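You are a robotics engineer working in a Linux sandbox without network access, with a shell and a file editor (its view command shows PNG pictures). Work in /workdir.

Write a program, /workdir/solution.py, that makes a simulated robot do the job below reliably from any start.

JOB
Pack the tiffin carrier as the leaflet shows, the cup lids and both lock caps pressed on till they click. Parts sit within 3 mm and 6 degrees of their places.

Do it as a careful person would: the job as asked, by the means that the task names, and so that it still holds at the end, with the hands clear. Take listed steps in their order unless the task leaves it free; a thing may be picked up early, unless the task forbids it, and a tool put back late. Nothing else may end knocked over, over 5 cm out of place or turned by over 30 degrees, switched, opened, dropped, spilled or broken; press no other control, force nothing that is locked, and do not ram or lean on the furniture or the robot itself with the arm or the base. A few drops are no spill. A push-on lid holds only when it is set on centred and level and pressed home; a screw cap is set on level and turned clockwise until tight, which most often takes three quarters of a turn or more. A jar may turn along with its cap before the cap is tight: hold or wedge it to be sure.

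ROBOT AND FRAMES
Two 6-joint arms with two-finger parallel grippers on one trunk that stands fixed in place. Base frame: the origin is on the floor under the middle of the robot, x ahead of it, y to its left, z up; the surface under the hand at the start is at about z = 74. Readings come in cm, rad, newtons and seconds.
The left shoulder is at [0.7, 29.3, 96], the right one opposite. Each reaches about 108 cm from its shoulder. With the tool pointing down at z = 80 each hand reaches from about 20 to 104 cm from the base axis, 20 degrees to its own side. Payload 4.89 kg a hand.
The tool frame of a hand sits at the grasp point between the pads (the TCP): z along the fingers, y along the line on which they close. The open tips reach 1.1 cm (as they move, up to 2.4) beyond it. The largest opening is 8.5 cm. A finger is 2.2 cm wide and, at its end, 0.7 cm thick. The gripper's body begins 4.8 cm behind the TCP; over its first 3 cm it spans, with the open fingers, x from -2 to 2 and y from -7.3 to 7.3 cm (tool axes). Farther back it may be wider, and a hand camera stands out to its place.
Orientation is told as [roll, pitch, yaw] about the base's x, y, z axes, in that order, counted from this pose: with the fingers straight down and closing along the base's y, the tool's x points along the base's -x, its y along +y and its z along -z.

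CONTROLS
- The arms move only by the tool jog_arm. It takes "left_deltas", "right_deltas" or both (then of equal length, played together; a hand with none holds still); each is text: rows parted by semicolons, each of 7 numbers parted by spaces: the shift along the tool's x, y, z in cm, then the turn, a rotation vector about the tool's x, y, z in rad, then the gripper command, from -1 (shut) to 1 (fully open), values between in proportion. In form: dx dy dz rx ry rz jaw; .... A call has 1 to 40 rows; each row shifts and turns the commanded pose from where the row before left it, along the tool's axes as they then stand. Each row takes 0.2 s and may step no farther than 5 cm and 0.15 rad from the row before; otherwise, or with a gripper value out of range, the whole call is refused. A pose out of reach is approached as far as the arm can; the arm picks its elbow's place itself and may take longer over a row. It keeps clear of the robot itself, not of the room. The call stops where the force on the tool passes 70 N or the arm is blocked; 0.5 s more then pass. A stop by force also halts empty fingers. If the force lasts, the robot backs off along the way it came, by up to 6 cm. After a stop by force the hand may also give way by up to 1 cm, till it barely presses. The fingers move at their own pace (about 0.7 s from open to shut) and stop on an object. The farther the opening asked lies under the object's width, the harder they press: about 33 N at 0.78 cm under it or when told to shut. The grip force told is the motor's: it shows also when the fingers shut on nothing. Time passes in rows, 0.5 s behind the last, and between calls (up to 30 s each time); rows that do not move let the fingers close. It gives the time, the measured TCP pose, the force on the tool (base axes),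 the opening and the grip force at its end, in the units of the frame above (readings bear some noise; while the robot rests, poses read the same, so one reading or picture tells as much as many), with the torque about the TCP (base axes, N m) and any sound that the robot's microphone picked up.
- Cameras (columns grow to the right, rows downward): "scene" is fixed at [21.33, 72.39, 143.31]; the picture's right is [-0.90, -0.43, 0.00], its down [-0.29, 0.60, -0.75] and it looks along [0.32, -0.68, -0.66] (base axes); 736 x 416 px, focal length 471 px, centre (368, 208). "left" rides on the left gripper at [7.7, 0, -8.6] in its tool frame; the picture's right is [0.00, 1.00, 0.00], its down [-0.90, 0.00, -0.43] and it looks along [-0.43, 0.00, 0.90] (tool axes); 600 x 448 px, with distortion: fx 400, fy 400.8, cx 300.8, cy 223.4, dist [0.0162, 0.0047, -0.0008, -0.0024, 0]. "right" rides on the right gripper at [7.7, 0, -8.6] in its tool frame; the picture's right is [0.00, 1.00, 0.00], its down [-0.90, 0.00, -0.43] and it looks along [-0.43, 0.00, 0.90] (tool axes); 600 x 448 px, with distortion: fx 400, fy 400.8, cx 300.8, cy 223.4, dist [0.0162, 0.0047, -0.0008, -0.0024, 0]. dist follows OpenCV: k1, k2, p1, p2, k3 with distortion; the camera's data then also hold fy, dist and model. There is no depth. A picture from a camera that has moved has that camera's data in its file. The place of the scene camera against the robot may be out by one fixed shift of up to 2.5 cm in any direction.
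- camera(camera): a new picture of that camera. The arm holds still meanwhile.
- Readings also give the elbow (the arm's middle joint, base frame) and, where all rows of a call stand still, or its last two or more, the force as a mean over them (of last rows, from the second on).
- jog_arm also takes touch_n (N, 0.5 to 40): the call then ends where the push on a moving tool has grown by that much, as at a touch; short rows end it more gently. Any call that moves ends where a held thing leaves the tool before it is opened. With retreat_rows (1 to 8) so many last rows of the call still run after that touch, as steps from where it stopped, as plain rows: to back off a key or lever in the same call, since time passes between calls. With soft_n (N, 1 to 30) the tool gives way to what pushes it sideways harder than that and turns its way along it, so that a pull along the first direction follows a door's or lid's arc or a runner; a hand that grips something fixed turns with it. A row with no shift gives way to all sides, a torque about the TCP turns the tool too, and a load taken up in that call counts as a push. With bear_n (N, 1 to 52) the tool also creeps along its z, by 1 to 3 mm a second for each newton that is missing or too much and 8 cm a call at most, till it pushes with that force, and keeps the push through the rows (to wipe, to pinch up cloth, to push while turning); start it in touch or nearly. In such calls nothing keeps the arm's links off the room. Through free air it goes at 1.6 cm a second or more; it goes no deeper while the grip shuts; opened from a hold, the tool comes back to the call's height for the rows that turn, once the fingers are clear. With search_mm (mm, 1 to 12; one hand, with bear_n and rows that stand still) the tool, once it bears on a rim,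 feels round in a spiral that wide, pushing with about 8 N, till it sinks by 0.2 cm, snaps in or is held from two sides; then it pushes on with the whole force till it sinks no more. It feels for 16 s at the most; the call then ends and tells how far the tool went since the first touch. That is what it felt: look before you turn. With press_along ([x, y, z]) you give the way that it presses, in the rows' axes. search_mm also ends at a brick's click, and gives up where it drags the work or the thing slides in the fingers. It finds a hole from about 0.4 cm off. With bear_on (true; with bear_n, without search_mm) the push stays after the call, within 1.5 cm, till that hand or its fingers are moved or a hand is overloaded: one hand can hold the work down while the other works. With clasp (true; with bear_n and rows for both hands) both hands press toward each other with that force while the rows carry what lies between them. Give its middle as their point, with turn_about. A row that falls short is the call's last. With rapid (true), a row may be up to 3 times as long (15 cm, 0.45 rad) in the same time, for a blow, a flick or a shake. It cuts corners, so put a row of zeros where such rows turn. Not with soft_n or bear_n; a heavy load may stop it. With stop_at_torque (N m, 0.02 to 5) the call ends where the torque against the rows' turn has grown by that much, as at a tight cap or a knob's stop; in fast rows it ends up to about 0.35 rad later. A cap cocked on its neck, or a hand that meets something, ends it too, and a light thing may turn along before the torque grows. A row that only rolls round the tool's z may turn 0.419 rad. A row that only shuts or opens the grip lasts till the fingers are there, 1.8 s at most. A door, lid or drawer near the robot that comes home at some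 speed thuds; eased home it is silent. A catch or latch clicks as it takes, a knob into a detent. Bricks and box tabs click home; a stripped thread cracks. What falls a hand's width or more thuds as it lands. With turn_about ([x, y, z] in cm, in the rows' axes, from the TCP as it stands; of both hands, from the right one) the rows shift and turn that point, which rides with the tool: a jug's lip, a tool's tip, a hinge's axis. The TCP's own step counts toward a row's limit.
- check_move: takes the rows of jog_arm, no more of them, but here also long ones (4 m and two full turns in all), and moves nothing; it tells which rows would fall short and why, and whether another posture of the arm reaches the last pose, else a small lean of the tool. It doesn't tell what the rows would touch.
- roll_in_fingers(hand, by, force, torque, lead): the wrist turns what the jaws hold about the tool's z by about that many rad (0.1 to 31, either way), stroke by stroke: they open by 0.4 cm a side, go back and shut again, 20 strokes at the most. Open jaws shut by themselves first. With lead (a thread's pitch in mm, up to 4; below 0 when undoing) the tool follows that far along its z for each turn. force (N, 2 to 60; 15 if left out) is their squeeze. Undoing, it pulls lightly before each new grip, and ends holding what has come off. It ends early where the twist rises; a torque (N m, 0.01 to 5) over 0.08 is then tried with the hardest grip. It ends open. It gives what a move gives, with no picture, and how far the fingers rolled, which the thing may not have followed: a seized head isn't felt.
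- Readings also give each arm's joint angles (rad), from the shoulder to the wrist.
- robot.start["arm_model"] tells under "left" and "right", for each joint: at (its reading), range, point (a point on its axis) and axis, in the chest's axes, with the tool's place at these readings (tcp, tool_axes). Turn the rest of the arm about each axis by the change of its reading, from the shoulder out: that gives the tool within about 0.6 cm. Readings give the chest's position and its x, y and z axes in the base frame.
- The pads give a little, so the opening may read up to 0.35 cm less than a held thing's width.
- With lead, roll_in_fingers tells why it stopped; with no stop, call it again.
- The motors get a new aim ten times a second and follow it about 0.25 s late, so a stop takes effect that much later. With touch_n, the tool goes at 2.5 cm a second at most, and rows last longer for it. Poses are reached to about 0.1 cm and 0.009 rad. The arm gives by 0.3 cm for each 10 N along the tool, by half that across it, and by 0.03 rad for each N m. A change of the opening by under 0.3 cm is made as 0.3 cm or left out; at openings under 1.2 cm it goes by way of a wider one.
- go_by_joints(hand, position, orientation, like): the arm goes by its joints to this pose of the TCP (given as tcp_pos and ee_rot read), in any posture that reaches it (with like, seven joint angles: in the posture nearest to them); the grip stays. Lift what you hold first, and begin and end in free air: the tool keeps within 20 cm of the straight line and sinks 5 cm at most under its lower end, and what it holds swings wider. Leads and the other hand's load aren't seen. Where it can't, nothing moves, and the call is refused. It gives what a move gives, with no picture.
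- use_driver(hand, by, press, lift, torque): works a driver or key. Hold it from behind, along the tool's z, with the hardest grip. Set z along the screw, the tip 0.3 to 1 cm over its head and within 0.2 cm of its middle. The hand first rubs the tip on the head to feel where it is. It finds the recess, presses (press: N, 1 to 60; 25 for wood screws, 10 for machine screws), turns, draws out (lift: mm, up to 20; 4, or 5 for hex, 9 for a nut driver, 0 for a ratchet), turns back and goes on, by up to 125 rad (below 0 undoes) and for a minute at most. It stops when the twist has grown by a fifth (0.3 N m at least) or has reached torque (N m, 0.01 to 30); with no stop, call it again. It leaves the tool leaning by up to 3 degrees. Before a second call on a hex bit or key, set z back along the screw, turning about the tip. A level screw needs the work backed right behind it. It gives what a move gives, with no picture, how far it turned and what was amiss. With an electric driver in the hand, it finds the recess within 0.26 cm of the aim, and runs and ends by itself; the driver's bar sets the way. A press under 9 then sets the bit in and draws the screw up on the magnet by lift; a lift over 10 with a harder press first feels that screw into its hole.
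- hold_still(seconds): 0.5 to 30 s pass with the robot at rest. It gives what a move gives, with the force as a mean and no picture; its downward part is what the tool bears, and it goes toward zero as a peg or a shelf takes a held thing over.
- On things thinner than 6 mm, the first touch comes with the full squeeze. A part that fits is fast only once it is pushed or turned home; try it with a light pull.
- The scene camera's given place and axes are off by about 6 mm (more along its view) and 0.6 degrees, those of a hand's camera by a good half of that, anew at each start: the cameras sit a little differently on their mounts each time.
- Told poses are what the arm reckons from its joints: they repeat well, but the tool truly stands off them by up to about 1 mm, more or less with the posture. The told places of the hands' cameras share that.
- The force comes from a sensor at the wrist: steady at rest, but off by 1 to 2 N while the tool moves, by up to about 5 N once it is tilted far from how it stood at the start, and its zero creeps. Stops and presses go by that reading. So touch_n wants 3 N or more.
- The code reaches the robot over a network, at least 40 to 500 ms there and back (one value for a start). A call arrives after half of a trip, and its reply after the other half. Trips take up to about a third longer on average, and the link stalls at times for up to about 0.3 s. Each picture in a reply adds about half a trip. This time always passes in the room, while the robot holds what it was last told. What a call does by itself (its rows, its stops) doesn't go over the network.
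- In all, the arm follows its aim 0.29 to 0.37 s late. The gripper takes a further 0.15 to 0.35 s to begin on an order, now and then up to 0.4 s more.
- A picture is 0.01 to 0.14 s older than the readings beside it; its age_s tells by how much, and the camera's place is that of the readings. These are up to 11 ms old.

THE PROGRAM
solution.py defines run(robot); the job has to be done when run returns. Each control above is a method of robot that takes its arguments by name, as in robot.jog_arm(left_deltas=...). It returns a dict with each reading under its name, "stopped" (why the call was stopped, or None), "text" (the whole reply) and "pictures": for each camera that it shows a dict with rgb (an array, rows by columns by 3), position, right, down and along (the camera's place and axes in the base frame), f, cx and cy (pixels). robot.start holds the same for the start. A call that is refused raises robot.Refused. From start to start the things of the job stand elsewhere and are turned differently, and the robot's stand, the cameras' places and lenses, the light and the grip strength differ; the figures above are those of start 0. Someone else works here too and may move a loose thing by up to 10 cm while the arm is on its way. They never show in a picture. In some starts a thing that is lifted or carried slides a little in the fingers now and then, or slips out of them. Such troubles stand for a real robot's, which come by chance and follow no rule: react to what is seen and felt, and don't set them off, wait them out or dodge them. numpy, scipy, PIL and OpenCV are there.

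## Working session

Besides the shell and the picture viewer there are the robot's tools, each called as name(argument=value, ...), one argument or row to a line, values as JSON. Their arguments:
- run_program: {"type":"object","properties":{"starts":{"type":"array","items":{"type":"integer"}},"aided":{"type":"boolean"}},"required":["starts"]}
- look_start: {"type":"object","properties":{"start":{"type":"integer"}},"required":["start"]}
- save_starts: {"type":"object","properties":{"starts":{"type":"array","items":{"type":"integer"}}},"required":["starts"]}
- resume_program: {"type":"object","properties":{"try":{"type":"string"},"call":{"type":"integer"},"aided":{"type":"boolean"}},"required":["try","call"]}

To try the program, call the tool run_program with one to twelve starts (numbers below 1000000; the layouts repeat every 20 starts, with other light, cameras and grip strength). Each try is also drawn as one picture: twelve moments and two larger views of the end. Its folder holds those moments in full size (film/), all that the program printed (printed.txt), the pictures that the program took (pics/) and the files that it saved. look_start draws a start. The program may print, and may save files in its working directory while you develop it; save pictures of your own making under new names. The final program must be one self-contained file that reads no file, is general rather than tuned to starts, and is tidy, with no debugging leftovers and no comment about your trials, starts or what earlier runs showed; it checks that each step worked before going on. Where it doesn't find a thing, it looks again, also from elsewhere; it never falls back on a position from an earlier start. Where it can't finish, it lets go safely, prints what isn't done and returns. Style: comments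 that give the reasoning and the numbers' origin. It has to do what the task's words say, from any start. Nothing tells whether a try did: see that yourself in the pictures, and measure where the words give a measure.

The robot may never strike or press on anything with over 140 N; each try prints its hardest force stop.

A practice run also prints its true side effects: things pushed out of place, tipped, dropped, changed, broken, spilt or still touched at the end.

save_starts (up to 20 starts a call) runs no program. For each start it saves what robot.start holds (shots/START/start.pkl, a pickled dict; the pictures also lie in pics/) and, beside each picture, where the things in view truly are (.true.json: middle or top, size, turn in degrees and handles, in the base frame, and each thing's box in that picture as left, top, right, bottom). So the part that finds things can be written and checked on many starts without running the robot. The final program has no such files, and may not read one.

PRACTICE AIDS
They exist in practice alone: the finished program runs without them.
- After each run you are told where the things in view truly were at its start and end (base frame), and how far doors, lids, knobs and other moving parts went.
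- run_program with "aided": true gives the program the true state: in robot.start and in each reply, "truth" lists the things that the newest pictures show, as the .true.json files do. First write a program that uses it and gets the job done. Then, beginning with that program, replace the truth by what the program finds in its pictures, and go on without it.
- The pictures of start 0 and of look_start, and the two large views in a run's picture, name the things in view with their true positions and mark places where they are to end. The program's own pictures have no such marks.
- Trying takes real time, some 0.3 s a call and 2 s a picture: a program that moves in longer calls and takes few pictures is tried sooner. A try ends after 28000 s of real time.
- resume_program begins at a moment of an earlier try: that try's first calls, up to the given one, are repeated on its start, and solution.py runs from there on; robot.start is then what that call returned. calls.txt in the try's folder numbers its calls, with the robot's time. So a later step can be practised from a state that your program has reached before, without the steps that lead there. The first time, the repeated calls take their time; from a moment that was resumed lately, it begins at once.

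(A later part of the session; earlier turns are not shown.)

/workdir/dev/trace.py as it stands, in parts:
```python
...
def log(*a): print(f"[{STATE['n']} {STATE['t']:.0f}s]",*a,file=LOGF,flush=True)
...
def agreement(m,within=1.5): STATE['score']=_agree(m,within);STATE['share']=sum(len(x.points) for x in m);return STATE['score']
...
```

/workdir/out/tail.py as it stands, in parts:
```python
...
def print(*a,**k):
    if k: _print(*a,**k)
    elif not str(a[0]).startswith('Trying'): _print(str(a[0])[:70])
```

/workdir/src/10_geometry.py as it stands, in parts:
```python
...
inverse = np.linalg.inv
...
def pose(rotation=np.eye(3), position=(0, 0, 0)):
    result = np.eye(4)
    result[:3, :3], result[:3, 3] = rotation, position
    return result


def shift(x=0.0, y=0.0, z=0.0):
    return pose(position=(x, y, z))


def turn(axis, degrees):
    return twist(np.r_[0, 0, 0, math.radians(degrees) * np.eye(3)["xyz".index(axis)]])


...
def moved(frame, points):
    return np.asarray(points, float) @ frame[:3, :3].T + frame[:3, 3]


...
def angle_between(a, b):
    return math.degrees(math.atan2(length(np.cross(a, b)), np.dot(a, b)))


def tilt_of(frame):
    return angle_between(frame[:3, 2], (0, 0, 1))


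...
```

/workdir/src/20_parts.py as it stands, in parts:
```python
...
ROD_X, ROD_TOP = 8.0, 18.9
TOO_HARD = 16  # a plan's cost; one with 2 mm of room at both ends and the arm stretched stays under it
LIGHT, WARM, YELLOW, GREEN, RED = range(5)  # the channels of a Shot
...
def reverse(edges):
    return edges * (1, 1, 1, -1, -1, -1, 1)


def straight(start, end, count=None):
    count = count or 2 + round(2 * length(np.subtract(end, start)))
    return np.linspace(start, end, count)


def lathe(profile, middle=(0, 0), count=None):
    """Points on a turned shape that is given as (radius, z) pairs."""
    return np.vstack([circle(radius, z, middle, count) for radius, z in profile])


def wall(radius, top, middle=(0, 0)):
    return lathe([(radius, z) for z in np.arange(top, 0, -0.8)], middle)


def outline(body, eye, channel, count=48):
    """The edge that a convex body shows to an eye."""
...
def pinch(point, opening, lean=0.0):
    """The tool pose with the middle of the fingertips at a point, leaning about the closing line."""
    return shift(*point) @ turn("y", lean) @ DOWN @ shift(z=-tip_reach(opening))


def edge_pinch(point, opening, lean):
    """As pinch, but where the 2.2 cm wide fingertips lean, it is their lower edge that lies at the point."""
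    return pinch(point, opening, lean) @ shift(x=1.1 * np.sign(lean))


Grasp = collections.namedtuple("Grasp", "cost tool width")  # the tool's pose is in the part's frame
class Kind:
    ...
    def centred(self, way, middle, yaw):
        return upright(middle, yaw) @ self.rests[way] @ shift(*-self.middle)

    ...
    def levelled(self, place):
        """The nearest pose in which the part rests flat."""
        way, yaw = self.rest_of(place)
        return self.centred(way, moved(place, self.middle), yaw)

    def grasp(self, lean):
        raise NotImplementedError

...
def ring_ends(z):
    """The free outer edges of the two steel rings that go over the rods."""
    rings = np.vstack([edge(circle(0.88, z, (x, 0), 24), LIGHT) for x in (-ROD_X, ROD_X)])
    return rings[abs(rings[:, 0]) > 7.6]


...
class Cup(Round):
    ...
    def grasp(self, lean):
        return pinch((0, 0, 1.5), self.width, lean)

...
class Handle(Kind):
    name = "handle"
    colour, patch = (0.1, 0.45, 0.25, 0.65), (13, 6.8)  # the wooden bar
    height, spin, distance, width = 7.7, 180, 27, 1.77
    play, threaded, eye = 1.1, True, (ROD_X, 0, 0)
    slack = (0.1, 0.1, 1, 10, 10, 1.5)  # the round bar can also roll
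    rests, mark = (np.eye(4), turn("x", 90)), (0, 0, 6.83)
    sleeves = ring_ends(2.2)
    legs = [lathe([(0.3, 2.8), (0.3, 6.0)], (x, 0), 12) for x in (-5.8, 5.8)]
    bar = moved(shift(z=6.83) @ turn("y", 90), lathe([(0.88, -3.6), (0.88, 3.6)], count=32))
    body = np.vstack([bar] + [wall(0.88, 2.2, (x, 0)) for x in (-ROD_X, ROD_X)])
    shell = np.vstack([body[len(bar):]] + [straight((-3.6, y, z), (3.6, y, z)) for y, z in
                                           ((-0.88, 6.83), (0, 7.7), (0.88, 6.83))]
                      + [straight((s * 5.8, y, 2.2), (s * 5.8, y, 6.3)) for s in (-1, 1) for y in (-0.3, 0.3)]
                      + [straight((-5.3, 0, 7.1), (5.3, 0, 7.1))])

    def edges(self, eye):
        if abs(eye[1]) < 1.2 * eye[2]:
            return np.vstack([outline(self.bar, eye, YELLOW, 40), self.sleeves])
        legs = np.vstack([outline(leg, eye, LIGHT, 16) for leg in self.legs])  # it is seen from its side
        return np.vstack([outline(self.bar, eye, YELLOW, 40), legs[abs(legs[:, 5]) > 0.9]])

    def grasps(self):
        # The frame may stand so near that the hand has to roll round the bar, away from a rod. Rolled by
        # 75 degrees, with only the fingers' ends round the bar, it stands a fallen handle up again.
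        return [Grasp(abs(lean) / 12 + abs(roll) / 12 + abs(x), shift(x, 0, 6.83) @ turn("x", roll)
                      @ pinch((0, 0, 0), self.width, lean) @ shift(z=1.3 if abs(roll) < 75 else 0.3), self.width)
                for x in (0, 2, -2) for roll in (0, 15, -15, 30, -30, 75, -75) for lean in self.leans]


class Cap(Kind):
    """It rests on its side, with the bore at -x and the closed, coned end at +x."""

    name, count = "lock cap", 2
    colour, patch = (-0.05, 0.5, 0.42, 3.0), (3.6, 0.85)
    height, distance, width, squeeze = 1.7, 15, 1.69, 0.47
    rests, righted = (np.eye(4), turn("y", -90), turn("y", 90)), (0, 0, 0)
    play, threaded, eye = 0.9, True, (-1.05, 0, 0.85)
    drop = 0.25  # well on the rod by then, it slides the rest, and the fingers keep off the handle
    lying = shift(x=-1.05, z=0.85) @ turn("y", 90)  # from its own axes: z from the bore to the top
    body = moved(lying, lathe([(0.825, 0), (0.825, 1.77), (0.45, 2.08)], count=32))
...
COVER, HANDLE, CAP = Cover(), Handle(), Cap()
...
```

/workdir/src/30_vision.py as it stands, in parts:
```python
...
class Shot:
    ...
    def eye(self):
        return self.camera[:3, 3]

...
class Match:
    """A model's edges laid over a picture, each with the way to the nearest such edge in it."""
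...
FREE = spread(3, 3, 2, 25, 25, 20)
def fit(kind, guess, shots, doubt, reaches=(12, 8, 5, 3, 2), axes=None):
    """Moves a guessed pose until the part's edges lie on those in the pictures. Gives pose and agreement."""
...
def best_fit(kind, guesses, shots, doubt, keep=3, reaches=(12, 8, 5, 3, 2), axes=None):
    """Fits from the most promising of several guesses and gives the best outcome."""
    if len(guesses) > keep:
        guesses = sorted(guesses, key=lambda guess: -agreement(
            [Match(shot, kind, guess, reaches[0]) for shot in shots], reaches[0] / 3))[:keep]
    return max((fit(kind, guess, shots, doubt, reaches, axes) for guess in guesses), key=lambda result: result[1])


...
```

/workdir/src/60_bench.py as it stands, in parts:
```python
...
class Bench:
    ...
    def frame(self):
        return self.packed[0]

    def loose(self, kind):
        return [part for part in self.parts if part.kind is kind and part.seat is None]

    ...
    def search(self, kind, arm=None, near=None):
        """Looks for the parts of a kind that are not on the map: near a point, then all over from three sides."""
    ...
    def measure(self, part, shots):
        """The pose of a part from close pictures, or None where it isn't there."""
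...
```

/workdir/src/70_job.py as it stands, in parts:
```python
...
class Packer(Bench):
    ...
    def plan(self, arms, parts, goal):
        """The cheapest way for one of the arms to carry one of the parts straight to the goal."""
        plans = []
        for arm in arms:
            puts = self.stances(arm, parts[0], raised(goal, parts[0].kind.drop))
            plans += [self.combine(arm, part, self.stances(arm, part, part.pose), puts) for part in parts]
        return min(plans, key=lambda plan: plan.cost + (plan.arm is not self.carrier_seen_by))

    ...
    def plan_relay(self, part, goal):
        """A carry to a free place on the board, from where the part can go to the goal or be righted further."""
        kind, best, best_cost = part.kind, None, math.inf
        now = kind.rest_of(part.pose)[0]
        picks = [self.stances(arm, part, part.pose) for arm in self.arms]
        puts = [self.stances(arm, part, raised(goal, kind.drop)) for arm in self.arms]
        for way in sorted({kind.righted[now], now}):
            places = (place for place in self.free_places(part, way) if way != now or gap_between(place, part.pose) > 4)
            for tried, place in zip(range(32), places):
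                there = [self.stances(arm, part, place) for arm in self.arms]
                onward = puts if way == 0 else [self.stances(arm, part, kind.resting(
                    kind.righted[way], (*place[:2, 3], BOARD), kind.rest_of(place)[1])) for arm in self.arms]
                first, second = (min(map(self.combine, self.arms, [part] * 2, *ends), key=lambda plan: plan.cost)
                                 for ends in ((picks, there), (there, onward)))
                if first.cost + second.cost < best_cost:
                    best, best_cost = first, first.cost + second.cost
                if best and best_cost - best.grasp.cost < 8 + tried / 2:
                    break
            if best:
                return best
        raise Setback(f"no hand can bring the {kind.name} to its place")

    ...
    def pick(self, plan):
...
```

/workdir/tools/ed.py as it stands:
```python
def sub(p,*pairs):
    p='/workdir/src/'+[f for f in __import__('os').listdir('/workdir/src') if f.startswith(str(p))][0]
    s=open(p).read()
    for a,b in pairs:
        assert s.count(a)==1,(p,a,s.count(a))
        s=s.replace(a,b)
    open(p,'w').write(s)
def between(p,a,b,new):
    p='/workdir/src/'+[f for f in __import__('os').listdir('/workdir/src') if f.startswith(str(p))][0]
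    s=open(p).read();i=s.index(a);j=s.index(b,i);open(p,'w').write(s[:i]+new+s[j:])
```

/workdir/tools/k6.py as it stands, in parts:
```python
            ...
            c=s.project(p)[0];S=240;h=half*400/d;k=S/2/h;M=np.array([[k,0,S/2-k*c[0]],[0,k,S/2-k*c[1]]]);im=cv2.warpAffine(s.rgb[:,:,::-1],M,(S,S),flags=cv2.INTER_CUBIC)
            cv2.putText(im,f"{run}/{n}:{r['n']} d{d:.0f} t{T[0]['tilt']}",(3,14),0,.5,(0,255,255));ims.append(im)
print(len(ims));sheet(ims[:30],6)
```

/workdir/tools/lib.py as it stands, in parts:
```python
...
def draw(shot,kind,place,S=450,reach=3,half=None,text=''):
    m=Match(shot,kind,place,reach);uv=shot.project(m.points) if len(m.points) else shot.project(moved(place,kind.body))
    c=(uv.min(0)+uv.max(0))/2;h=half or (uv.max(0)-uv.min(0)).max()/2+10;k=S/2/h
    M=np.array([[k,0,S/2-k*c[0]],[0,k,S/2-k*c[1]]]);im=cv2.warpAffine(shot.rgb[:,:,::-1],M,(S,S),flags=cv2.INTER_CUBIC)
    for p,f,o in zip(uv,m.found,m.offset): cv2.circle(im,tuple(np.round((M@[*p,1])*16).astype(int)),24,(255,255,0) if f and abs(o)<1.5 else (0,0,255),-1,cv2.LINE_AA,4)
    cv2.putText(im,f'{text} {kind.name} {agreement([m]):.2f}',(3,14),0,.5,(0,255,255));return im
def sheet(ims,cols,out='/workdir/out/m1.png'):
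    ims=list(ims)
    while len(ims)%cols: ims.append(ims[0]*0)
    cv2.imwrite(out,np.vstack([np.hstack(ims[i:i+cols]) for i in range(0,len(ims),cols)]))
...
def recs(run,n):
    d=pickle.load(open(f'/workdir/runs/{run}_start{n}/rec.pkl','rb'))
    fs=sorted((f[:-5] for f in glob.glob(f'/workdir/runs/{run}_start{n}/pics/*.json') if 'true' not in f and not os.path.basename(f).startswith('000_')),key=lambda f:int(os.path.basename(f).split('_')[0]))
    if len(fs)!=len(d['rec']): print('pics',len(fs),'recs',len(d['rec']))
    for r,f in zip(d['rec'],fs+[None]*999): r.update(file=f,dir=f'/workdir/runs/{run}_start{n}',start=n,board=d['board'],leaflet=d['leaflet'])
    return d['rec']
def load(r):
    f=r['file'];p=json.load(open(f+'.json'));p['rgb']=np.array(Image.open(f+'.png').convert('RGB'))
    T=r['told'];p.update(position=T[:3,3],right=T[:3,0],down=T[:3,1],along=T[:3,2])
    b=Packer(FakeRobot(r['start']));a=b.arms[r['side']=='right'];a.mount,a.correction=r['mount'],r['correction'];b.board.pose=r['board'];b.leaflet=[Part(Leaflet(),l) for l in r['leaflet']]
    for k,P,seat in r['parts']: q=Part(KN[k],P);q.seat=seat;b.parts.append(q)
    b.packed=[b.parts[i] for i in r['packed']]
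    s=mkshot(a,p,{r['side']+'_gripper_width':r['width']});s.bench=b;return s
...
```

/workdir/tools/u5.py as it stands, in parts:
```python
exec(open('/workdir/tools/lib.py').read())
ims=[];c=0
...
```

View /workdir/out/m1.png

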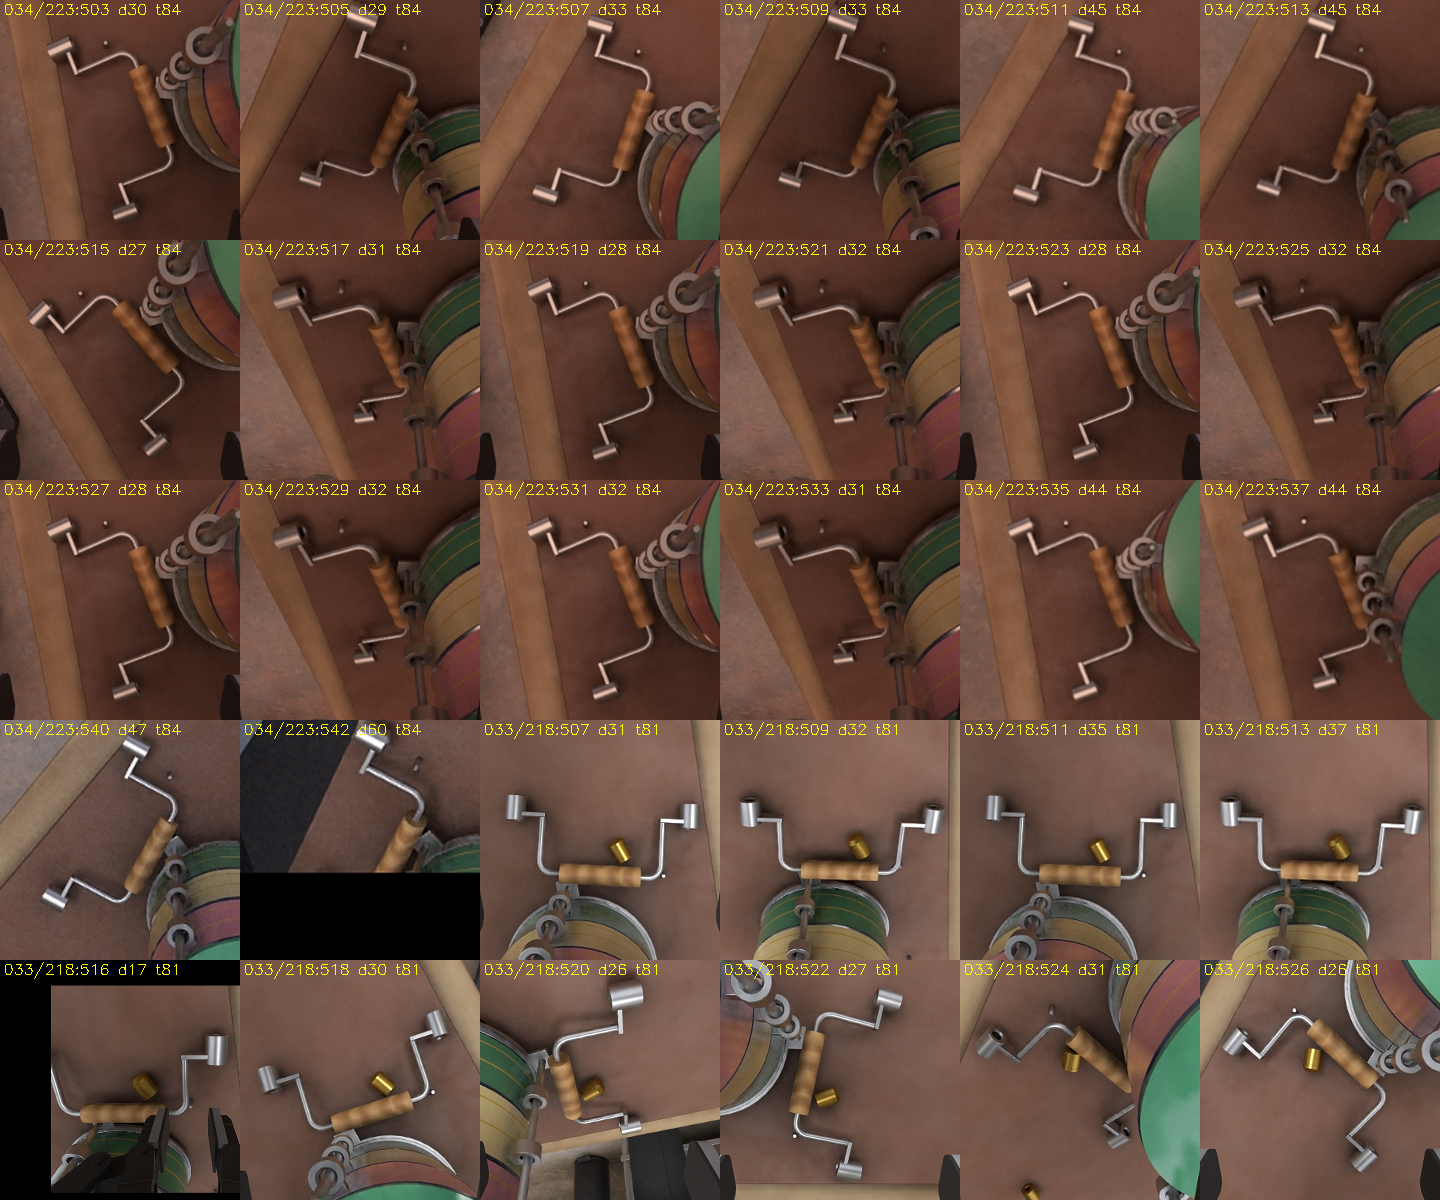

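```bash
cd /workdir; export OMP_NUM_THREADS=1 OPENBLAS_NUM_THREADS=1; cat > tools/u6.py <<'E'
exec(open('/workdir/tools/lib.py').read())
D=[]
for run,n,calls,yaw,tilt in (('034',223,(503,505,507,509,515,517,519,521),None,84),('033',218,(507,509,511,513,518,520,522),None,81)):
    rs=[r for r in recs(run,n) if r['n'] in calls];S=[load(r) for r in rs];t=[t for t in rs[0]['truth'] if 'handle' in t['name']][0]
    G=[HANDLE.centred(1,t['centre'],y) for y in range(0,360,5)]
    P,sc=best_fit(HANDLE,G,S,FREE,6);print(moved(P,HANDLE.middle),t['centre'],tilt_of(P),sc);D.append((S,P))
def model(ch,sign,parts):
    def edges(self,eye):
        o=[outline(self.bar,eye,YELLOW,40)]
        for body,count in parts:
            e=outline(body,eye,ch,count);e=e[abs(e[:,5])>.9];o.append(e if sign>0 else reverse(e))
        return np.vstack(o)
    return edges
legs=lambda x,r,z0=2.8,z1=6.0:[(lathe([(r,z0),(r,z1)],(s*x,0),12),16) for s in(-1,1)]
sleeves=lambda r=.88:[(lathe([(r,0),(r,2.2)],(s*8,0),24),20) for s in(-1,1)]
for ch,sign in((LIGHT,1),(WARM,-1),(RED,-1),(GREEN,1)):
    for name,parts in(('legs',legs(5.8,.3)),('legs.22',legs(5.8,.22)),('legs5.7',legs(5.7,.25)),('sleeves',sleeves()),('both',legs(5.8,.25)+sleeves())):
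        Handle.edges=model(ch,sign,parts);o=[fit(HANDLE,P,S,FREE,(8,5,3,2)) for S,P in D]
        print(ch,name,[(round(float(sc),2),round(tilt_of(P)),moved(P,HANDLE.middle)) for P,sc in o])
Handle.edges=model(WARM,-1,legs(5.8,.25)+sleeves());ims=[]
for S,P in D:
    P=fit(HANDLE,P,S,FREE,(8,5,3,2))[0];ims+=[draw(s,HANDLE,P,480) for s in (S[0],S[1],S[5])]
sheet(ims,3)
E
python3 tools/u6.py
```

```text
[64.98 -8.64 76.43] [64.8, -8.6, 76.7] 72.78337154073546 0.5865501527483294
[64.77 -1.07 75.54] [64.7, -1.6, 76.5] 57.55003482254241 0.6698022376598086
0 legs [(0.62, 76, array([64.96, -8.64, 76.58])), (0.7, 42, array([64.87, -0.57, 75.08]))]
0 legs.22 [(0.6, 78, array([64.96, -8.75, 76.6 ])), (0.73, 43, array([64.85, -0.62, 75.12]))]
0 legs5.7 [(0.66, 78, array([64.93, -8.62, 76.67])), (0.76, 56, array([64.75, -1.04, 75.65]))]
0 sleeves [(0.63, 76, array([64.93, -8.62, 76.64])), (0.71, 67, array([64.73, -1.32, 76.17]))]
0 both [(0.54, 77, array([64.95, -8.67, 76.61])), (0.59, 56, array([64.74, -1.02, 75.61]))]
1 legs [(0.63, 78, array([64.96, -8.73, 76.6 ])), (0.74, 42, array([64.85, -0.57, 75.08]))]
1 legs.22 [(0.66, 80, array([64.96, -8.81, 76.55])), (0.72, 43, array([64.84, -0.61, 75.12]))]
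1 legs5.7 [(0.7, 79, array([64.94, -8.71, 76.63])), (0.77, 55, array([64.75, -1.01, 75.6 ]))]
1 sleeves [(0.66, 79, array([64.9 , -8.58, 76.79])), (0.68, 63, array([64.82, -1.27, 76.1 ]))]
1 both [(0.6, 82, array([64.93, -8.78, 76.63])), (0.6, 48, array([64.8 , -0.77, 75.26]))]
4 legs [(0.61, 78, array([64.96, -8.74, 76.62])), (0.73, 41, array([64.85, -0.53, 75.05]))]
4 legs.22 [(0.64, 79, array([64.99, -8.86, 76.53])), (0.71, 41, array([64.85, -0.54, 75.06]))]
4 legs5.7 [(0.68, 78, array([64.95, -8.74, 76.61])), (0.76, 53, array([64.75, -0.95, 75.52]))]
4 sleeves [(0.67, 81, array([64.87, -8.58, 76.86])), (0.75, 79, array([64.66, -1.48, 76.78]))]
4 both [(0.57, 73, array([65.06, -8.83, 76.39])), (0.59, 42, array([64.84, -0.59, 75.08]))]
3 legs [(0.62, 78, array([64.95, -8.74, 76.61])), (0.74, 42, array([64.85, -0.56, 75.07]))]
3 legs.22 [(0.66, 80, array([64.97, -8.82, 76.55])), (0.72, 42, array([64.85, -0.57, 75.09]))]
3 legs5.7 [(0.7, 79, array([64.94, -8.72, 76.62])), (0.77, 55, array([64.75, -0.99, 75.58]))]
3 sleeves [(0.67, 80, array([64.89, -8.61, 76.81])), (0.76, 78, array([64.66, -1.46, 76.7 ]))]
3 both [(0.57, 79, array([64.94, -8.75, 76.64])), (0.59, 44, array([64.83, -0.65, 75.12]))]
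```

View /workdir/out/m1.png

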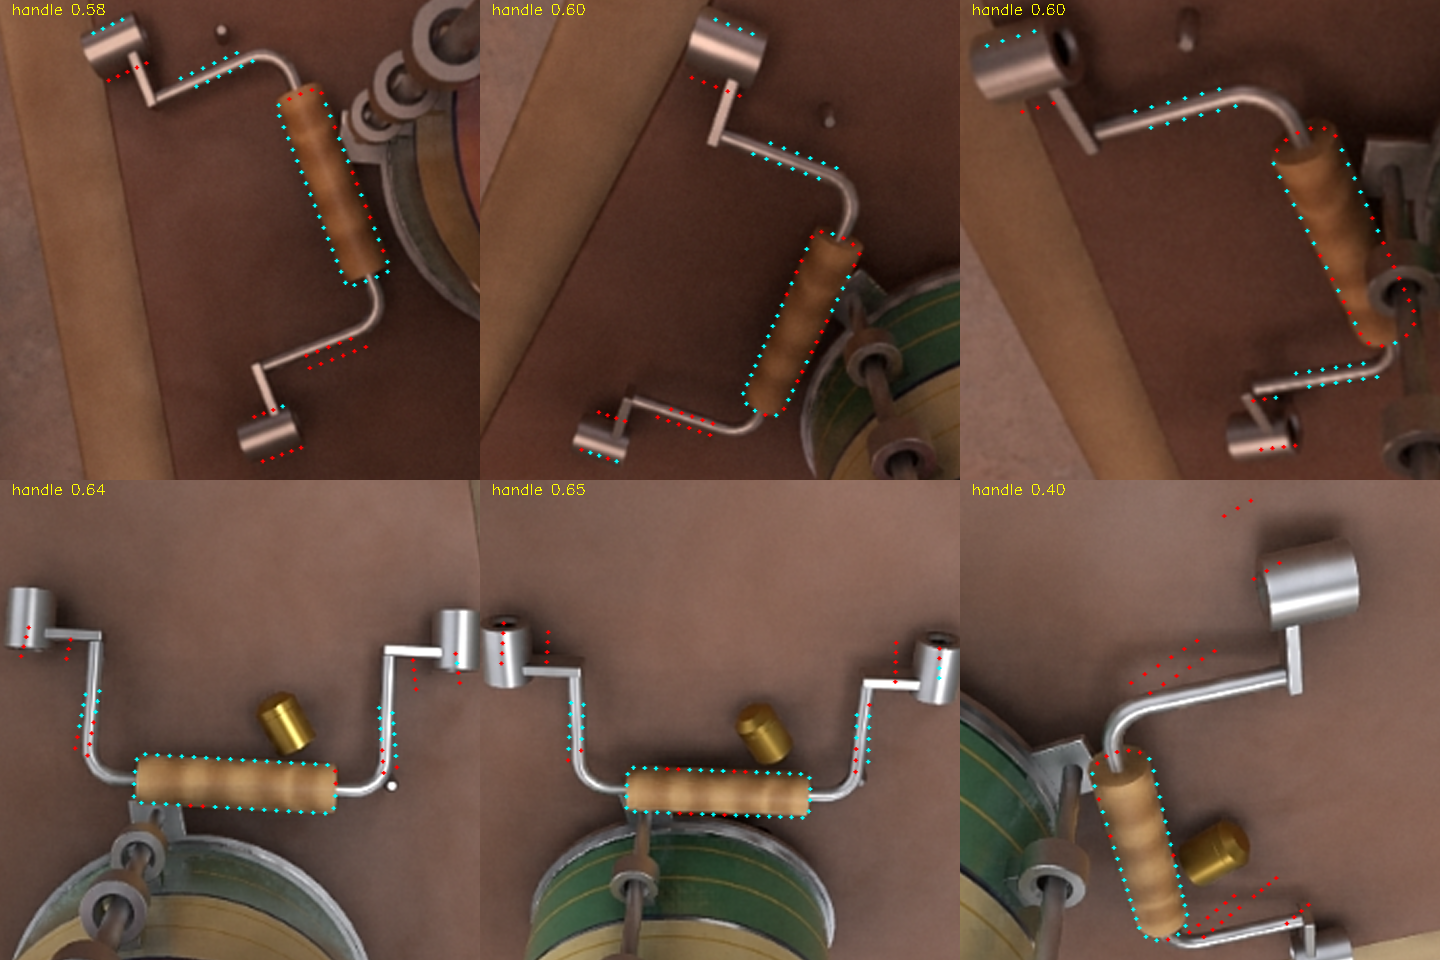

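```bash
cd /workdir; export OMP_NUM_THREADS=1 OPENBLAS_NUM_THREADS=1; cat > tools/u7.py <<'E'
src=open('/workdir/tools/u6.py').read().split('for ch,sign in')[0];exec(src)
Handle.edges=model(GREEN,1,sleeves());D=[(S,best_fit(HANDLE,[P,HANDLE.levelled(P)],S,FREE,3,(14,8,5,3,2))[0]) for S,P in D]
def score(ch,sign,parts):
    Handle.edges=model(ch,sign,parts);o=[fit(HANDLE,P,S,FREE,(8,5,3,2)) for S,P in D];return o
for ch,sign in((LIGHT,1),(WARM,-1),(GREEN,1)):
  for x,r in itertools.product((5.3,5.4,5.5,5.6),(.22,.3)):
    o=score(ch,sign,legs(x,r,2.0,5.4)+sleeves());print(ch,x,r,[(round(float(sc),2),round(tilt_of(P)),moved(P,HANDLE.middle)) for P,sc in o])
o=score(GREEN,1,legs(5.4,.26,2.0,5.4)+sleeves());ims=[]
for (S,_),(P,sc) in zip(D,o): ims+=[draw(s,HANDLE,P,480) for s in (S[0],S[1],S[5])]
sheet(ims,3)
E
python3 tools/u7.py
```

```text
[64.98 -8.64 76.43] [64.8, -8.6, 76.7] 72.78337154073546 0.5865501527483294
[64.77 -1.07 75.54] [64.7, -1.6, 76.5] 57.55003482254241 0.6698022376598086
0 5.3 0.22 [(0.54, 83, array([64.87, -8.6 , 76.93])), (0.59, 78, array([64.56, -1.46, 76.73]))]
0 5.3 0.3 [(0.55, 80, array([64.89, -8.6 , 76.85])), (0.6, 78, array([64.63, -1.48, 76.76]))]
0 5.4 0.22 [(0.6, 80, array([64.88, -8.56, 76.85])), (0.66, 77, array([64.66, -1.48, 76.73]))]
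0 5.4 0.3 [(0.57, 77, array([64.91, -8.58, 76.67])), (0.63, 76, array([64.65, -1.45, 76.62]))]
0 5.5 0.22 [(0.63, 79, array([64.9 , -8.6 , 76.76])), (0.74, 77, array([64.68, -1.48, 76.69]))]
0 5.5 0.3 [(0.55, 78, array([64.91, -8.57, 76.62])), (0.65, 75, array([64.63, -1.43, 76.55]))]
0 5.6 0.22 [(0.63, 78, array([64.91, -8.62, 76.75])), (0.71, 74, array([64.65, -1.42, 76.51]))]
0 5.6 0.3 [(0.56, 77, array([64.91, -8.59, 76.67])), (0.65, 75, array([64.64, -1.43, 76.56]))]
1 5.3 0.22 [(0.6, 85, array([64.8 , -8.33, 77.04])), (0.62, 78, array([64.63, -1.49, 76.8 ]))]
1 5.3 0.3 [(0.57, 80, array([64.87, -8.5 , 76.84])), (0.63, 81, array([64.59, -1.5 , 76.92]))]
1 5.4 0.22 [(0.67, 82, array([64.84, -8.44, 76.94])), (0.72, 78, array([64.67, -1.5 , 76.76]))]
1 5.4 0.3 [(0.65, 79, array([64.88, -8.53, 76.81])), (0.73, 77, array([64.67, -1.5 , 76.77]))]
1 5.5 0.22 [(0.76, 81, array([64.87, -8.53, 76.84])), (0.8, 78, array([64.67, -1.48, 76.69]))]
1 5.5 0.3 [(0.7, 80, array([64.89, -8.56, 76.8 ])), (0.8, 77, array([64.67, -1.48, 76.7 ]))]
1 5.6 0.22 [(0.71, 80, array([64.89, -8.6 , 76.76])), (0.74, 77, array([64.65, -1.46, 76.63]))]
1 5.6 0.3 [(0.68, 80, array([64.88, -8.56, 76.82])), (0.75, 77, array([64.66, -1.45, 76.61]))]
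3 5.3 0.22 [(0.6, 83, array([64.81, -8.35, 77.02])), (0.63, 78, array([64.66, -1.5 , 76.81]))]
3 5.3 0.3 [(0.58, 79, array([64.88, -8.52, 76.82])), (0.63, 79, array([64.65, -1.5 , 76.82]))]
3 5.4 0.22 [(0.67, 82, array([64.85, -8.47, 76.93])), (0.74, 78, array([64.66, -1.49, 76.76]))]
3 5.4 0.3 [(0.65, 80, array([64.88, -8.54, 76.83])), (0.74, 78, array([64.66, -1.5 , 76.78]))]
3 5.5 0.22 [(0.77, 81, array([64.88, -8.55, 76.85])), (0.8, 78, array([64.67, -1.47, 76.69]))]
3 5.5 0.3 [(0.7, 80, array([64.89, -8.58, 76.81])), (0.8, 78, array([64.66, -1.48, 76.7 ]))]
3 5.6 0.22 [(0.72, 81, array([64.89, -8.61, 76.77])), (0.75, 78, array([64.65, -1.46, 76.65]))]
3 5.6 0.3 [(0.68, 81, array([64.88, -8.57, 76.83])), (0.74, 78, array([64.65, -1.46, 76.64]))]
```

View /workdir/out/m1.png

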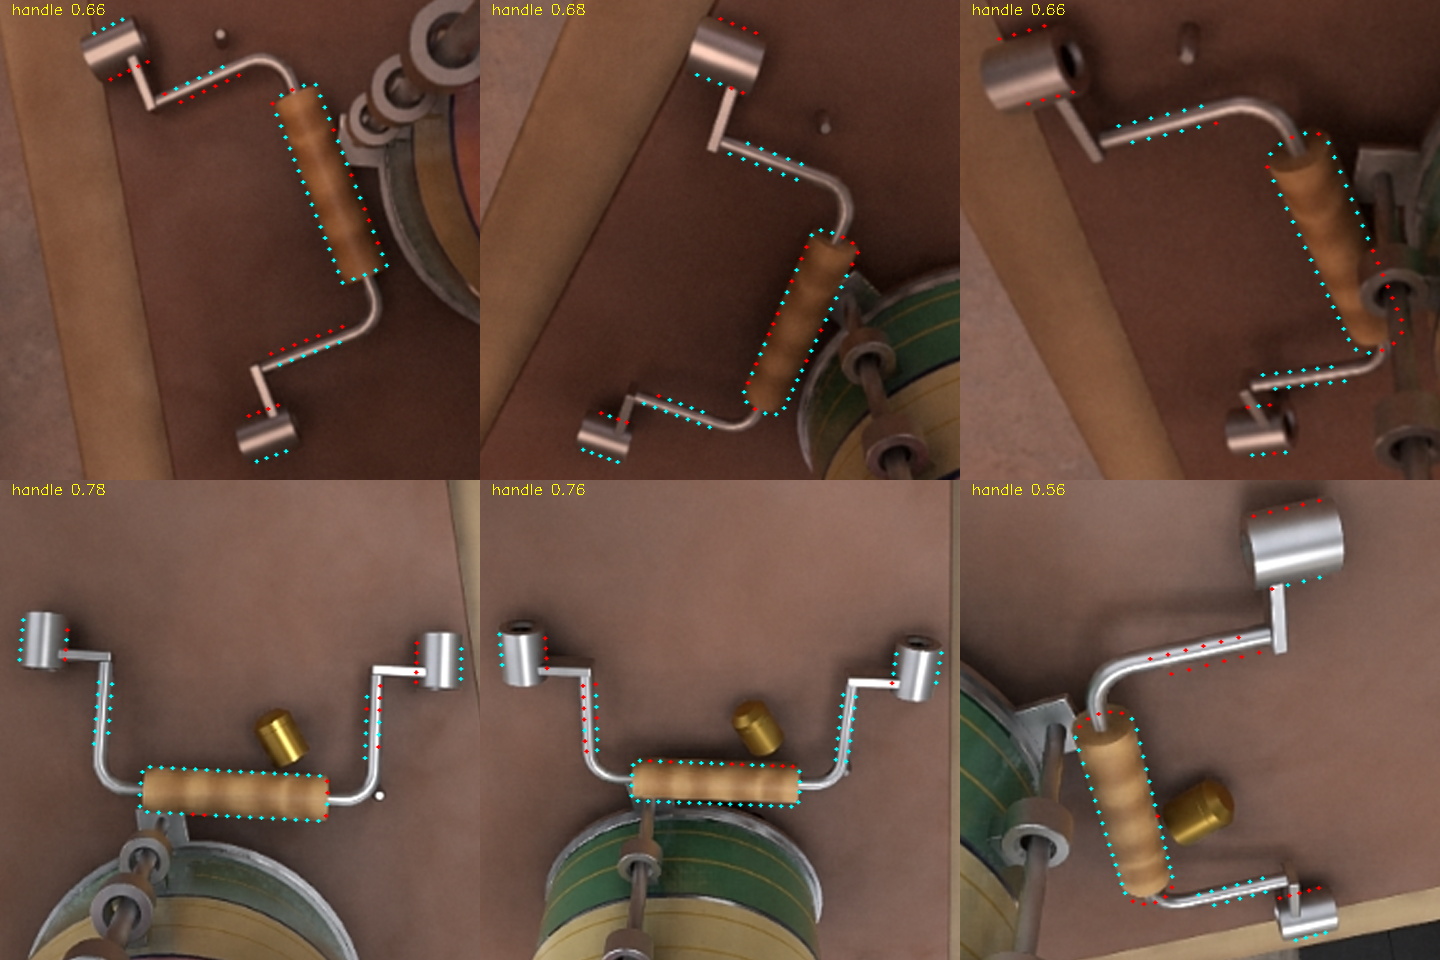

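```bash
cd /workdir; export OMP_NUM_THREADS=1 OPENBLAS_NUM_THREADS=1; cat > out/e.py <<'E'
exec(open('tools/ed.py').read())
between(20,'''    sleeves = ring_ends(2.2)''','''

class Cap(Kind)''','''    sleeves = ring_ends(2.2)
    steel = [lathe([(radius, low), (radius, high)], (side * x, 0), 24)  # its legs and sleeves
             for x, radius, low, high in ((5.52, 0.24, 2.0, 5.4), (ROD_X, 0.84, 0, 2.2)) for side in (-1, 1)]
    bar = moved(shift(z=6.83) @ turn("y", 90), lathe([(0.88, -3.6), (0.88, 3.6)], count=32))
    body = np.vstack([bar] + [wall(0.88, 2.2, (x, 0)) for x in (-ROD_X, ROD_X)])
    shell = np.vstack([body[len(bar):]] + [straight((-3.6, y, z), (3.6, y, z)) for y, z in
                                           ((-0.88, 6.83), (0, 7.7), (0.88, 6.83))]
                      + [straight((x, y, 2.0), (x, y, 6.3)) for x in (-5.6, 5.6) for y in (-0.3, 0.3)]
                      + [straight((-5.2, 0, 7.1), (5.2, 0, 7.1))])

    def edges(self, eye):
        if abs(eye[1]) < 1.2 * eye[2]:
            return np.vstack([outline(self.bar, eye, YELLOW, 40), self.sleeves])
        steel = np.vstack([outline(piece, eye, GREEN, 18) for piece in self.steel])  # it is seen from its side
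        return np.vstack([outline(self.bar, eye, YELLOW, 40), steel[abs(steel[:, 5]) > 0.9]])

    def grasps(self):
        # The frame may stand so near that the hand has to roll round the bar, away from a rod. Rolled by
        # 75 degrees, with only the fingers' ends round the bar, it stands a fallen handle up again.
        by_bar = [Grasp(abs(lean) / 12 + abs(roll) / 12 + abs(x), shift(x, 0, 6.83) @ turn("x", roll)
                        @ pinch((0, 0, 0), self.width, lean) @ shift(z=1.3 if abs(roll) < 75 else 0.3), self.width)
                  for x in (0, 2, -2) for roll in (0, 15, -15, 30, -30, 75, -75) for lean in self.leans]
        # Where the bar has fallen against the carrier, the handle is first moved clear by a leg.
        return by_bar + [Grasp(4 + abs(lean) / 12, shift(x, 0, 3.7) @ turn("x", -90) @ turn("z", 90)
                               @ edge_pinch((0, 0, -0.65), 0.5, lean) @ turn("z", flip), 0.5)
                         for x in (-5.52, 5.52) for lean in (0, 14, -14) for flip in (0, 180)]
''')
E
python3 out/e.py; cat > tools/u8.py <<'E'
exec(open('/workdir/tools/lib.py').read())
for run,n,calls in(('034',223,(505,509,517,521,525,529)),('033',218,(509,513,520,524)),('033',213,(507,512,516))):
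    R=recs(run,n)
    for c in calls:
        rs=[r for r in R if r['n']<=c][-2:];S=[load(r) for r in rs];b=S[0].bench
        if not b.loose(HANDLE): continue
        p=b.loose(HANDLE)[0];t=[t for t in rs[0]['truth']+rs[1]['truth'] if 'handle' in t['name']][0];t0=time.time();P=b.measure(p,S)
        print(run,n,c,'from',p.middle,round(tilt_of(p.pose)),'->',None if P is None else (moved(P,HANDLE.middle),round(tilt_of(P)),round(agreement([Match(s,HANDLE,P,3) for s in S]),2)),t['centre'],t['tilt'],'%.0fs'%(time.time()-t0))
        if P is not None: good=b,p,P
    b,p,p.pose=good;goal=b.frame.pose@shift(z=15.3);b.pins=[]
    for i in range(3):
        if b.plan(b.arms,[p],goal).cost<=TOO_HARD: print('direct');break
        try: r=b.plan_relay(p,goal)
        except Setback: print('FAIL');break
        p.pose=r.put.tool@inverse(r.grasp.tool);print(' relay',r.arm.side,round(r.cost,1),r.grasp.width,p.middle,round(tilt_of(p.pose)),round(angle_between(r.pick.tool[:3,2],(0,0,-1))),round(angle_between(r.put.tool[:3,2],(0,0,-1))))
E
python3 tools/u8.py
```

```text
034 223 505 from [64.55 -9.52 78.85] 0 -> None [64.8, -8.6, 76.7] 84 1s
034 223 509 from [64.55 -9.52 78.85] 0 -> None [64.8, -8.6, 76.7] 84 1s
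034 223 517 from [64.97 -8.7  76.47] 83 -> (array([64.86, -8.55, 76.84]), 81, np.float64(0.8)) [64.8, -8.6, 76.7] 84 1s
034 223 521 from [64.85 -8.53 77.  ] 90 -> (array([64.87, -8.56, 76.83]), 81, np.float64(0.78)) [64.8, -8.6, 76.7] 84 1s
034 223 525 from [64.85 -8.51 77.05] 90 -> (array([64.88, -8.56, 76.82]), 81, np.float64(0.8)) [64.8, -8.6, 76.7] 84 1s
034 223 529 from [64.86 -8.52 77.  ] 90 -> (array([64.87, -8.54, 76.84]), 81, np.float64(0.78)) [64.8, -8.6, 76.7] 84 1s
 relay right 6.6 0.5 [68.95 13.46 75.88] 90 9 0
 relay left 16.9 1.77 [71.97  7.48 78.85] 0 15 75
direct
033 218 509 from [63.8  -5.79 80.03] 0 -> None [64.7, -1.6, 76.5] 81 1s
033 218 513 from [63.8  -5.79 80.03] 0 -> (array([64.69, -1.37, 76.69]), 90, np.float64(0.77)) [64.7, -1.6, 76.5] 81 1s
033 218 520 from [64.87 -0.49 75.07] 39 -> (array([64.65, -1.45, 76.65]), 79, np.float64(0.83)) [64.7, -1.6, 76.5] 81 1s
033 218 524 from [64.54 -1.4  76.54] 77 -> (array([64.65, -1.52, 76.68]), 90, np.float64(0.68)) [64.7, -1.6, 76.5] 81 1s
 relay right 7.8 0.5 [ 63.81 -11.86  75.88] 90 0 0
 relay right 16.3 1.77 [63.8  -8.86 78.85] 0 15 75
direct
033 213 507 from [66.62  5.46 78.85] 0 -> None [69.7, 5.3, 78.4] 43 1s
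033 213 512 from [69.1   5.08 79.21] 54 -> (array([69.6 ,  5.35, 78.44]), 42, np.float64(0.94)) [69.7, 5.3, 78.4] 43 0s
033 213 516 from [69.6   5.35 78.44] 42 -> (array([69.59,  5.33, 78.43]), 42, np.float64(0.93)) [69.7, 5.3, 78.4] 43 0s
FAIL
```

```bash
cd /workdir; export OMP_NUM_THREADS=1 OPENBLAS_NUM_THREADS=1; cat > out/e.py <<'E'
exec(open('tools/ed.py').read())
sub(70,('''        for way in sorted({kind.righted[now], now}):
''','''        # What leans on something may have to be laid down first.
        leans = angle_between(part.pose[:3, 2], kind.levelled(part.pose)[:3, 2]) > 25 and len(kind.rests) > 1
        for way in sorted({kind.righted[now], now, 1 if leans else now}):
'''))
E
python3 out/e.py; python3 tools/u8.py | tail -4; python3 tools/dr.py 033 | grep -A9 "## 208\|## 217" | grep -i "green\|cream\|pink\|##\|nowhere" ; python3 tools/dr.py 032 | grep -A9 "## 204\|## 203" | grep -i "green\|cream\|pink\|cover\|##\|nowhere"
```

```text
033 213 516 from [69.6   5.35 78.44] 42 -> (array([69.59,  5.33, 78.43]), 42, np.float64(0.93)) [69.7, 5.3, 78.4] 43 0s
 relay right 6.8 0.5 [ 68.76 -10.97  75.88] 90 48 0
 relay right 16.2 1.77 [71.76 -7.97 78.85] 0 15 75
direct
## 208 Giving up: the green tier could not be p
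  68 DROP green [91.5  4.7 98. ] [ 14.1  -11.99  23.06] -> (array([88.3,  0.1, 80.9]), 37)
       160 a green tier is nowhere to be seen x3
## 209 Giving up: the vadai could not be packed
       591 a vadai is nowhere to be seen x3
## 217 Giving up: the green tier could not be p
  70 DROP green [80.8  9.9 99.7] [ 0.   0.  24.7] -> (array([80.7, 10.2, 90.9]), 13)
       162 a green tier is nowhere to be seen x3
## 218 Giving up: the handle could not be packe
## 219 Giving up: the dhal cup could not be pac
## 203 Giving up: the cover could not be packed
  407 DROP pink [ 82.9 -12.3  96.8] [ 0.   0.  21.8] -> (array([ 82.8, -12.5,  88.5]), 3)
  607 DROP cover [ 83.4 -23.3 100.6] [-2.76 10.42 25.45] -> (array([ 84. , -35.4,  76.6]), 180)
## 204 Giving up: the cream tier could not be p
  236 DROP cream [ 79.7   1.4 100.3] [-0.98 -7.65 25.3 ] -> (array([80.2,  3.5, 81.6]), 51)
       328 a cream tier is nowhere to be seen x3
## 205 Not parked: the right hand finds no free
## 206 Giving up: the cup lid could not be pack
```

```bash
cd /workdir; export OMP_NUM_THREADS=1 OPENBLAS_NUM_THREADS=1; cat > tools/u9.py <<'E'
exec(open('/workdir/tools/lib.py').read())
ims=[]
for run,n,c in(('033',208,68),('033',217,70),('032',204,236)):
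    R=[r for r in recs(run,n) if r['n']>c and r['file']][:6]
    for r in (R[0],R[1],R[4],R[5]):
        s=load(r);im=cv2.resize(s.rgb[:,:,::-1],(360,269),interpolation=cv2.INTER_AREA);cv2.putText(im,f"{n}:{r['n']}",(3,16),0,.6,(0,255,255),2);ims.append(im)
sheet(ims,4)
E
python3 tools/u9.py
```

```text
(no output)
```

View /workdir/out/m1.png

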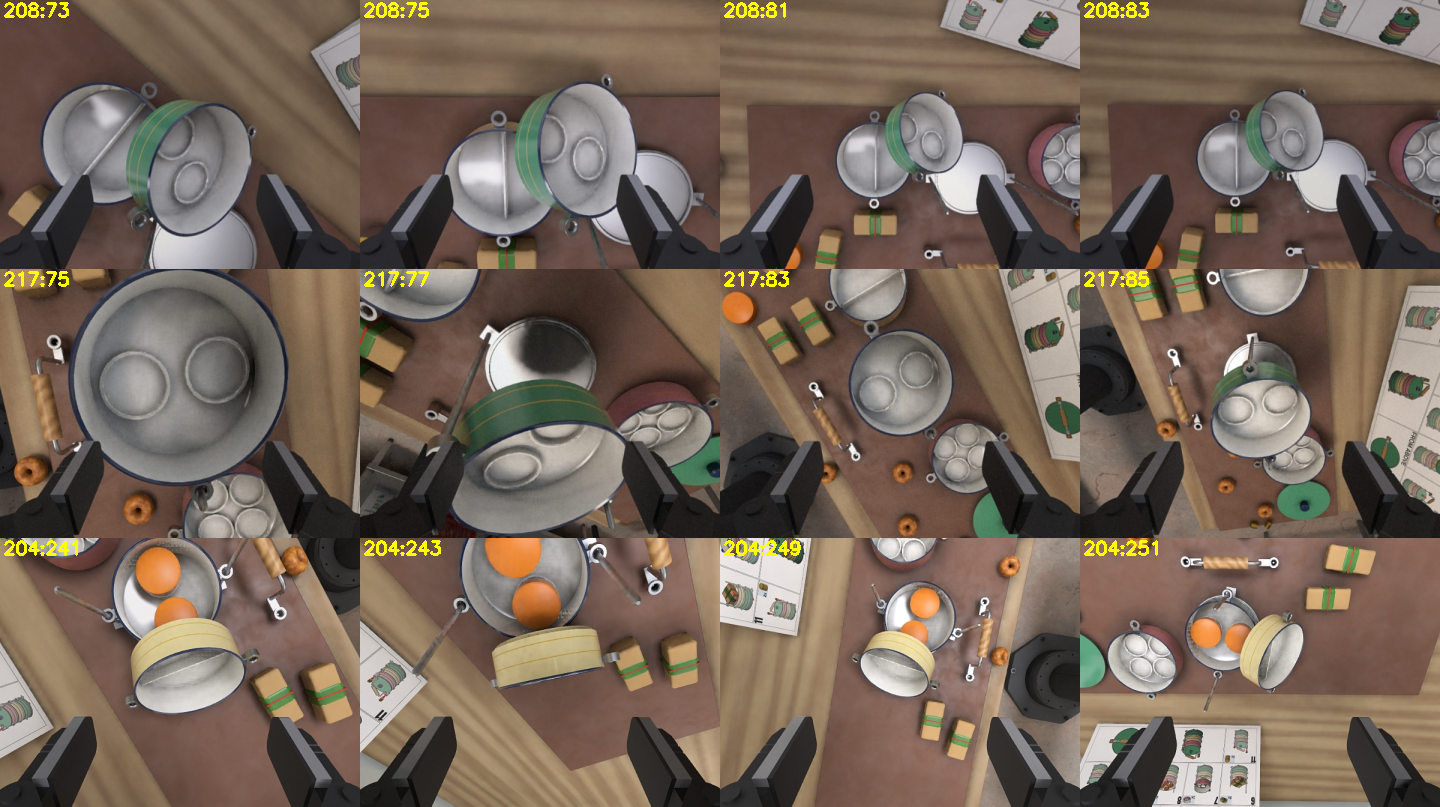

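```bash
cd /workdir; export OMP_NUM_THREADS=1 OPENBLAS_NUM_THREADS=1; cat > tools/sl.py <<'E'
import sys,re,glob,pickle,numpy as np,os
np.set_printoptions(suppress=True,precision=0)
TN={'green':'green','cream':'cream','pink':'pink','dhal':'dhal','cup':'lid','roti':'roti','vadai':'vadai','cover':'cover','handle':'handle','lock':'cap'};O=[];N=0
for run in sys.argv[1:]:
  for d in sorted(glob.glob(f'/workdir/runs/{run}_start*')):
    if not os.path.exists(d+'/rec.pkl'): continue
    N+=1;L=open(d+'/log.txt').read().split('\n');R=pickle.load(open(d+'/rec.pkl','rb'))['rec'];k=None;at0=None
    for i,l in enumerate(L):
        m=re.match(r'\[(\d+) ',l)
        if not m: continue
        n=int(m.group(1));arr=lambda s:np.array([float(x) for x in s.replace(',',' ').split()])
        if 'ATTEMPT' in l: k=l.split()[3]
        if 'measure' in l and 'None' not in l: at0=arr(re.search(r'measure [a-z ]*\[([^]]*)\]',l).group(1))
        if 'left the tool' in l and 'slipped' in L[i+1]:
            at=arr(re.search(r'tcp \[([^]]*)\]',l).group(1));T=[t for r in R if n<r['n']<n+20 for t in r['truth'] if TN[k] in t['name'] or (k=='lock' and 'lock' in t['name'])];T=sorted(T,key=lambda t:np.linalg.norm(t['centre'][:2]-at[:2]))
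            O.append((k,f"{os.path.basename(d)[:3]}/{d.split('start')[1]} d{np.linalg.norm((at-at0)[:2]):.0f} h{at[2]-at0[2]:.0f}"+(f" t{T[0]['tilt']}" if T else '')))
print(N,'runs')
for k in TN: print(k,' | '.join(s for kk,s in O if kk==k))
E
python3 tools/sl.py 018 019 020 023 024 030 031 032 033 034
```

```text
Traceback (most recent call last):
  File "/workdir/tools/sl.py", line 15, in <module>
    at=arr(re.search(r'tcp \[([^]]*)\]',l).group(1));T=[t for r in R if n<r['n']<n+20 for t in r['truth'] if TN[k] in t['name'] or (k=='lock' and 'lock' in t['name'])];T=sorted(T,key=lambda t:np.linalg.norm(t['centre'][:2]-at[:2]))
                                                                                                             ~~^^^
KeyError: None
```

```bash
cd /workdir; export OMP_NUM_THREADS=1 OPENBLAS_NUM_THREADS=1; sed -i "s/if 'left the tool' in l and 'slipped' in L\[i+1\]:/if k and at0 is not None and 'left the tool' in l and 'slipped' in L[i+1]:/" tools/sl.py; python3 tools/sl.py 018 019 020 023 024 030 031 032 033 034
```

```text
Traceback (most recent call last):
  File "/workdir/tools/sl.py", line 13, in <module>
    if 'measure' in l and 'None' not in l: at0=arr(re.search(r'measure [a-z ]*\[([^]]*)\]',l).group(1))
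                                                   ^^^^^^^^^^^^^^^^^^^^^^^^^^^^^^^^^^^^^^^^^^^^^^^^
AttributeError: 'NoneType' object has no attribute 'group'
```

```bash
cd /workdir; export OMP_NUM_THREADS=1 OPENBLAS_NUM_THREADS=1; sed -i "s/if 'measure' in l and 'None' not in l:/if re.search(r'measure [a-z ]*\\\\[',l):/" tools/sl.py; python3 tools/sl.py 018 019 020 023 024 030 031 032 033 034
```

```text
90 runs
green 034/227 d7 h7 t0
cream 
pink 
dhal 019/9 d0 h7 t0 | 024/40 d0 h7 t0 | 030/11 d0 h6 t0 | 032/202 d1 h11 t0 | 033/211 d0 h5 t0
cup 019/11 d9 h24 t180
roti 030/11 d0 h7 t0 | 034/222 d0 h8 t0
vadai 
cover 018/8 d7 h26 t0 | 020/2 d0 h6 t0 | 020/2 d0 h7 t0 | 024/25 d0 h5 t0
handle 034/223 d1 h9 t84
lock 018/13 d1 h7 t87 | 018/13 d1 h23 t0 | 024/11 d13 h8 | 024/11 d1 h5 | 024/11 d0 h14 | 024/40 d1 h7 | 024/7 d1 h29 t0 | 034/229 d1 h7 | 034/229 d0 h6
```

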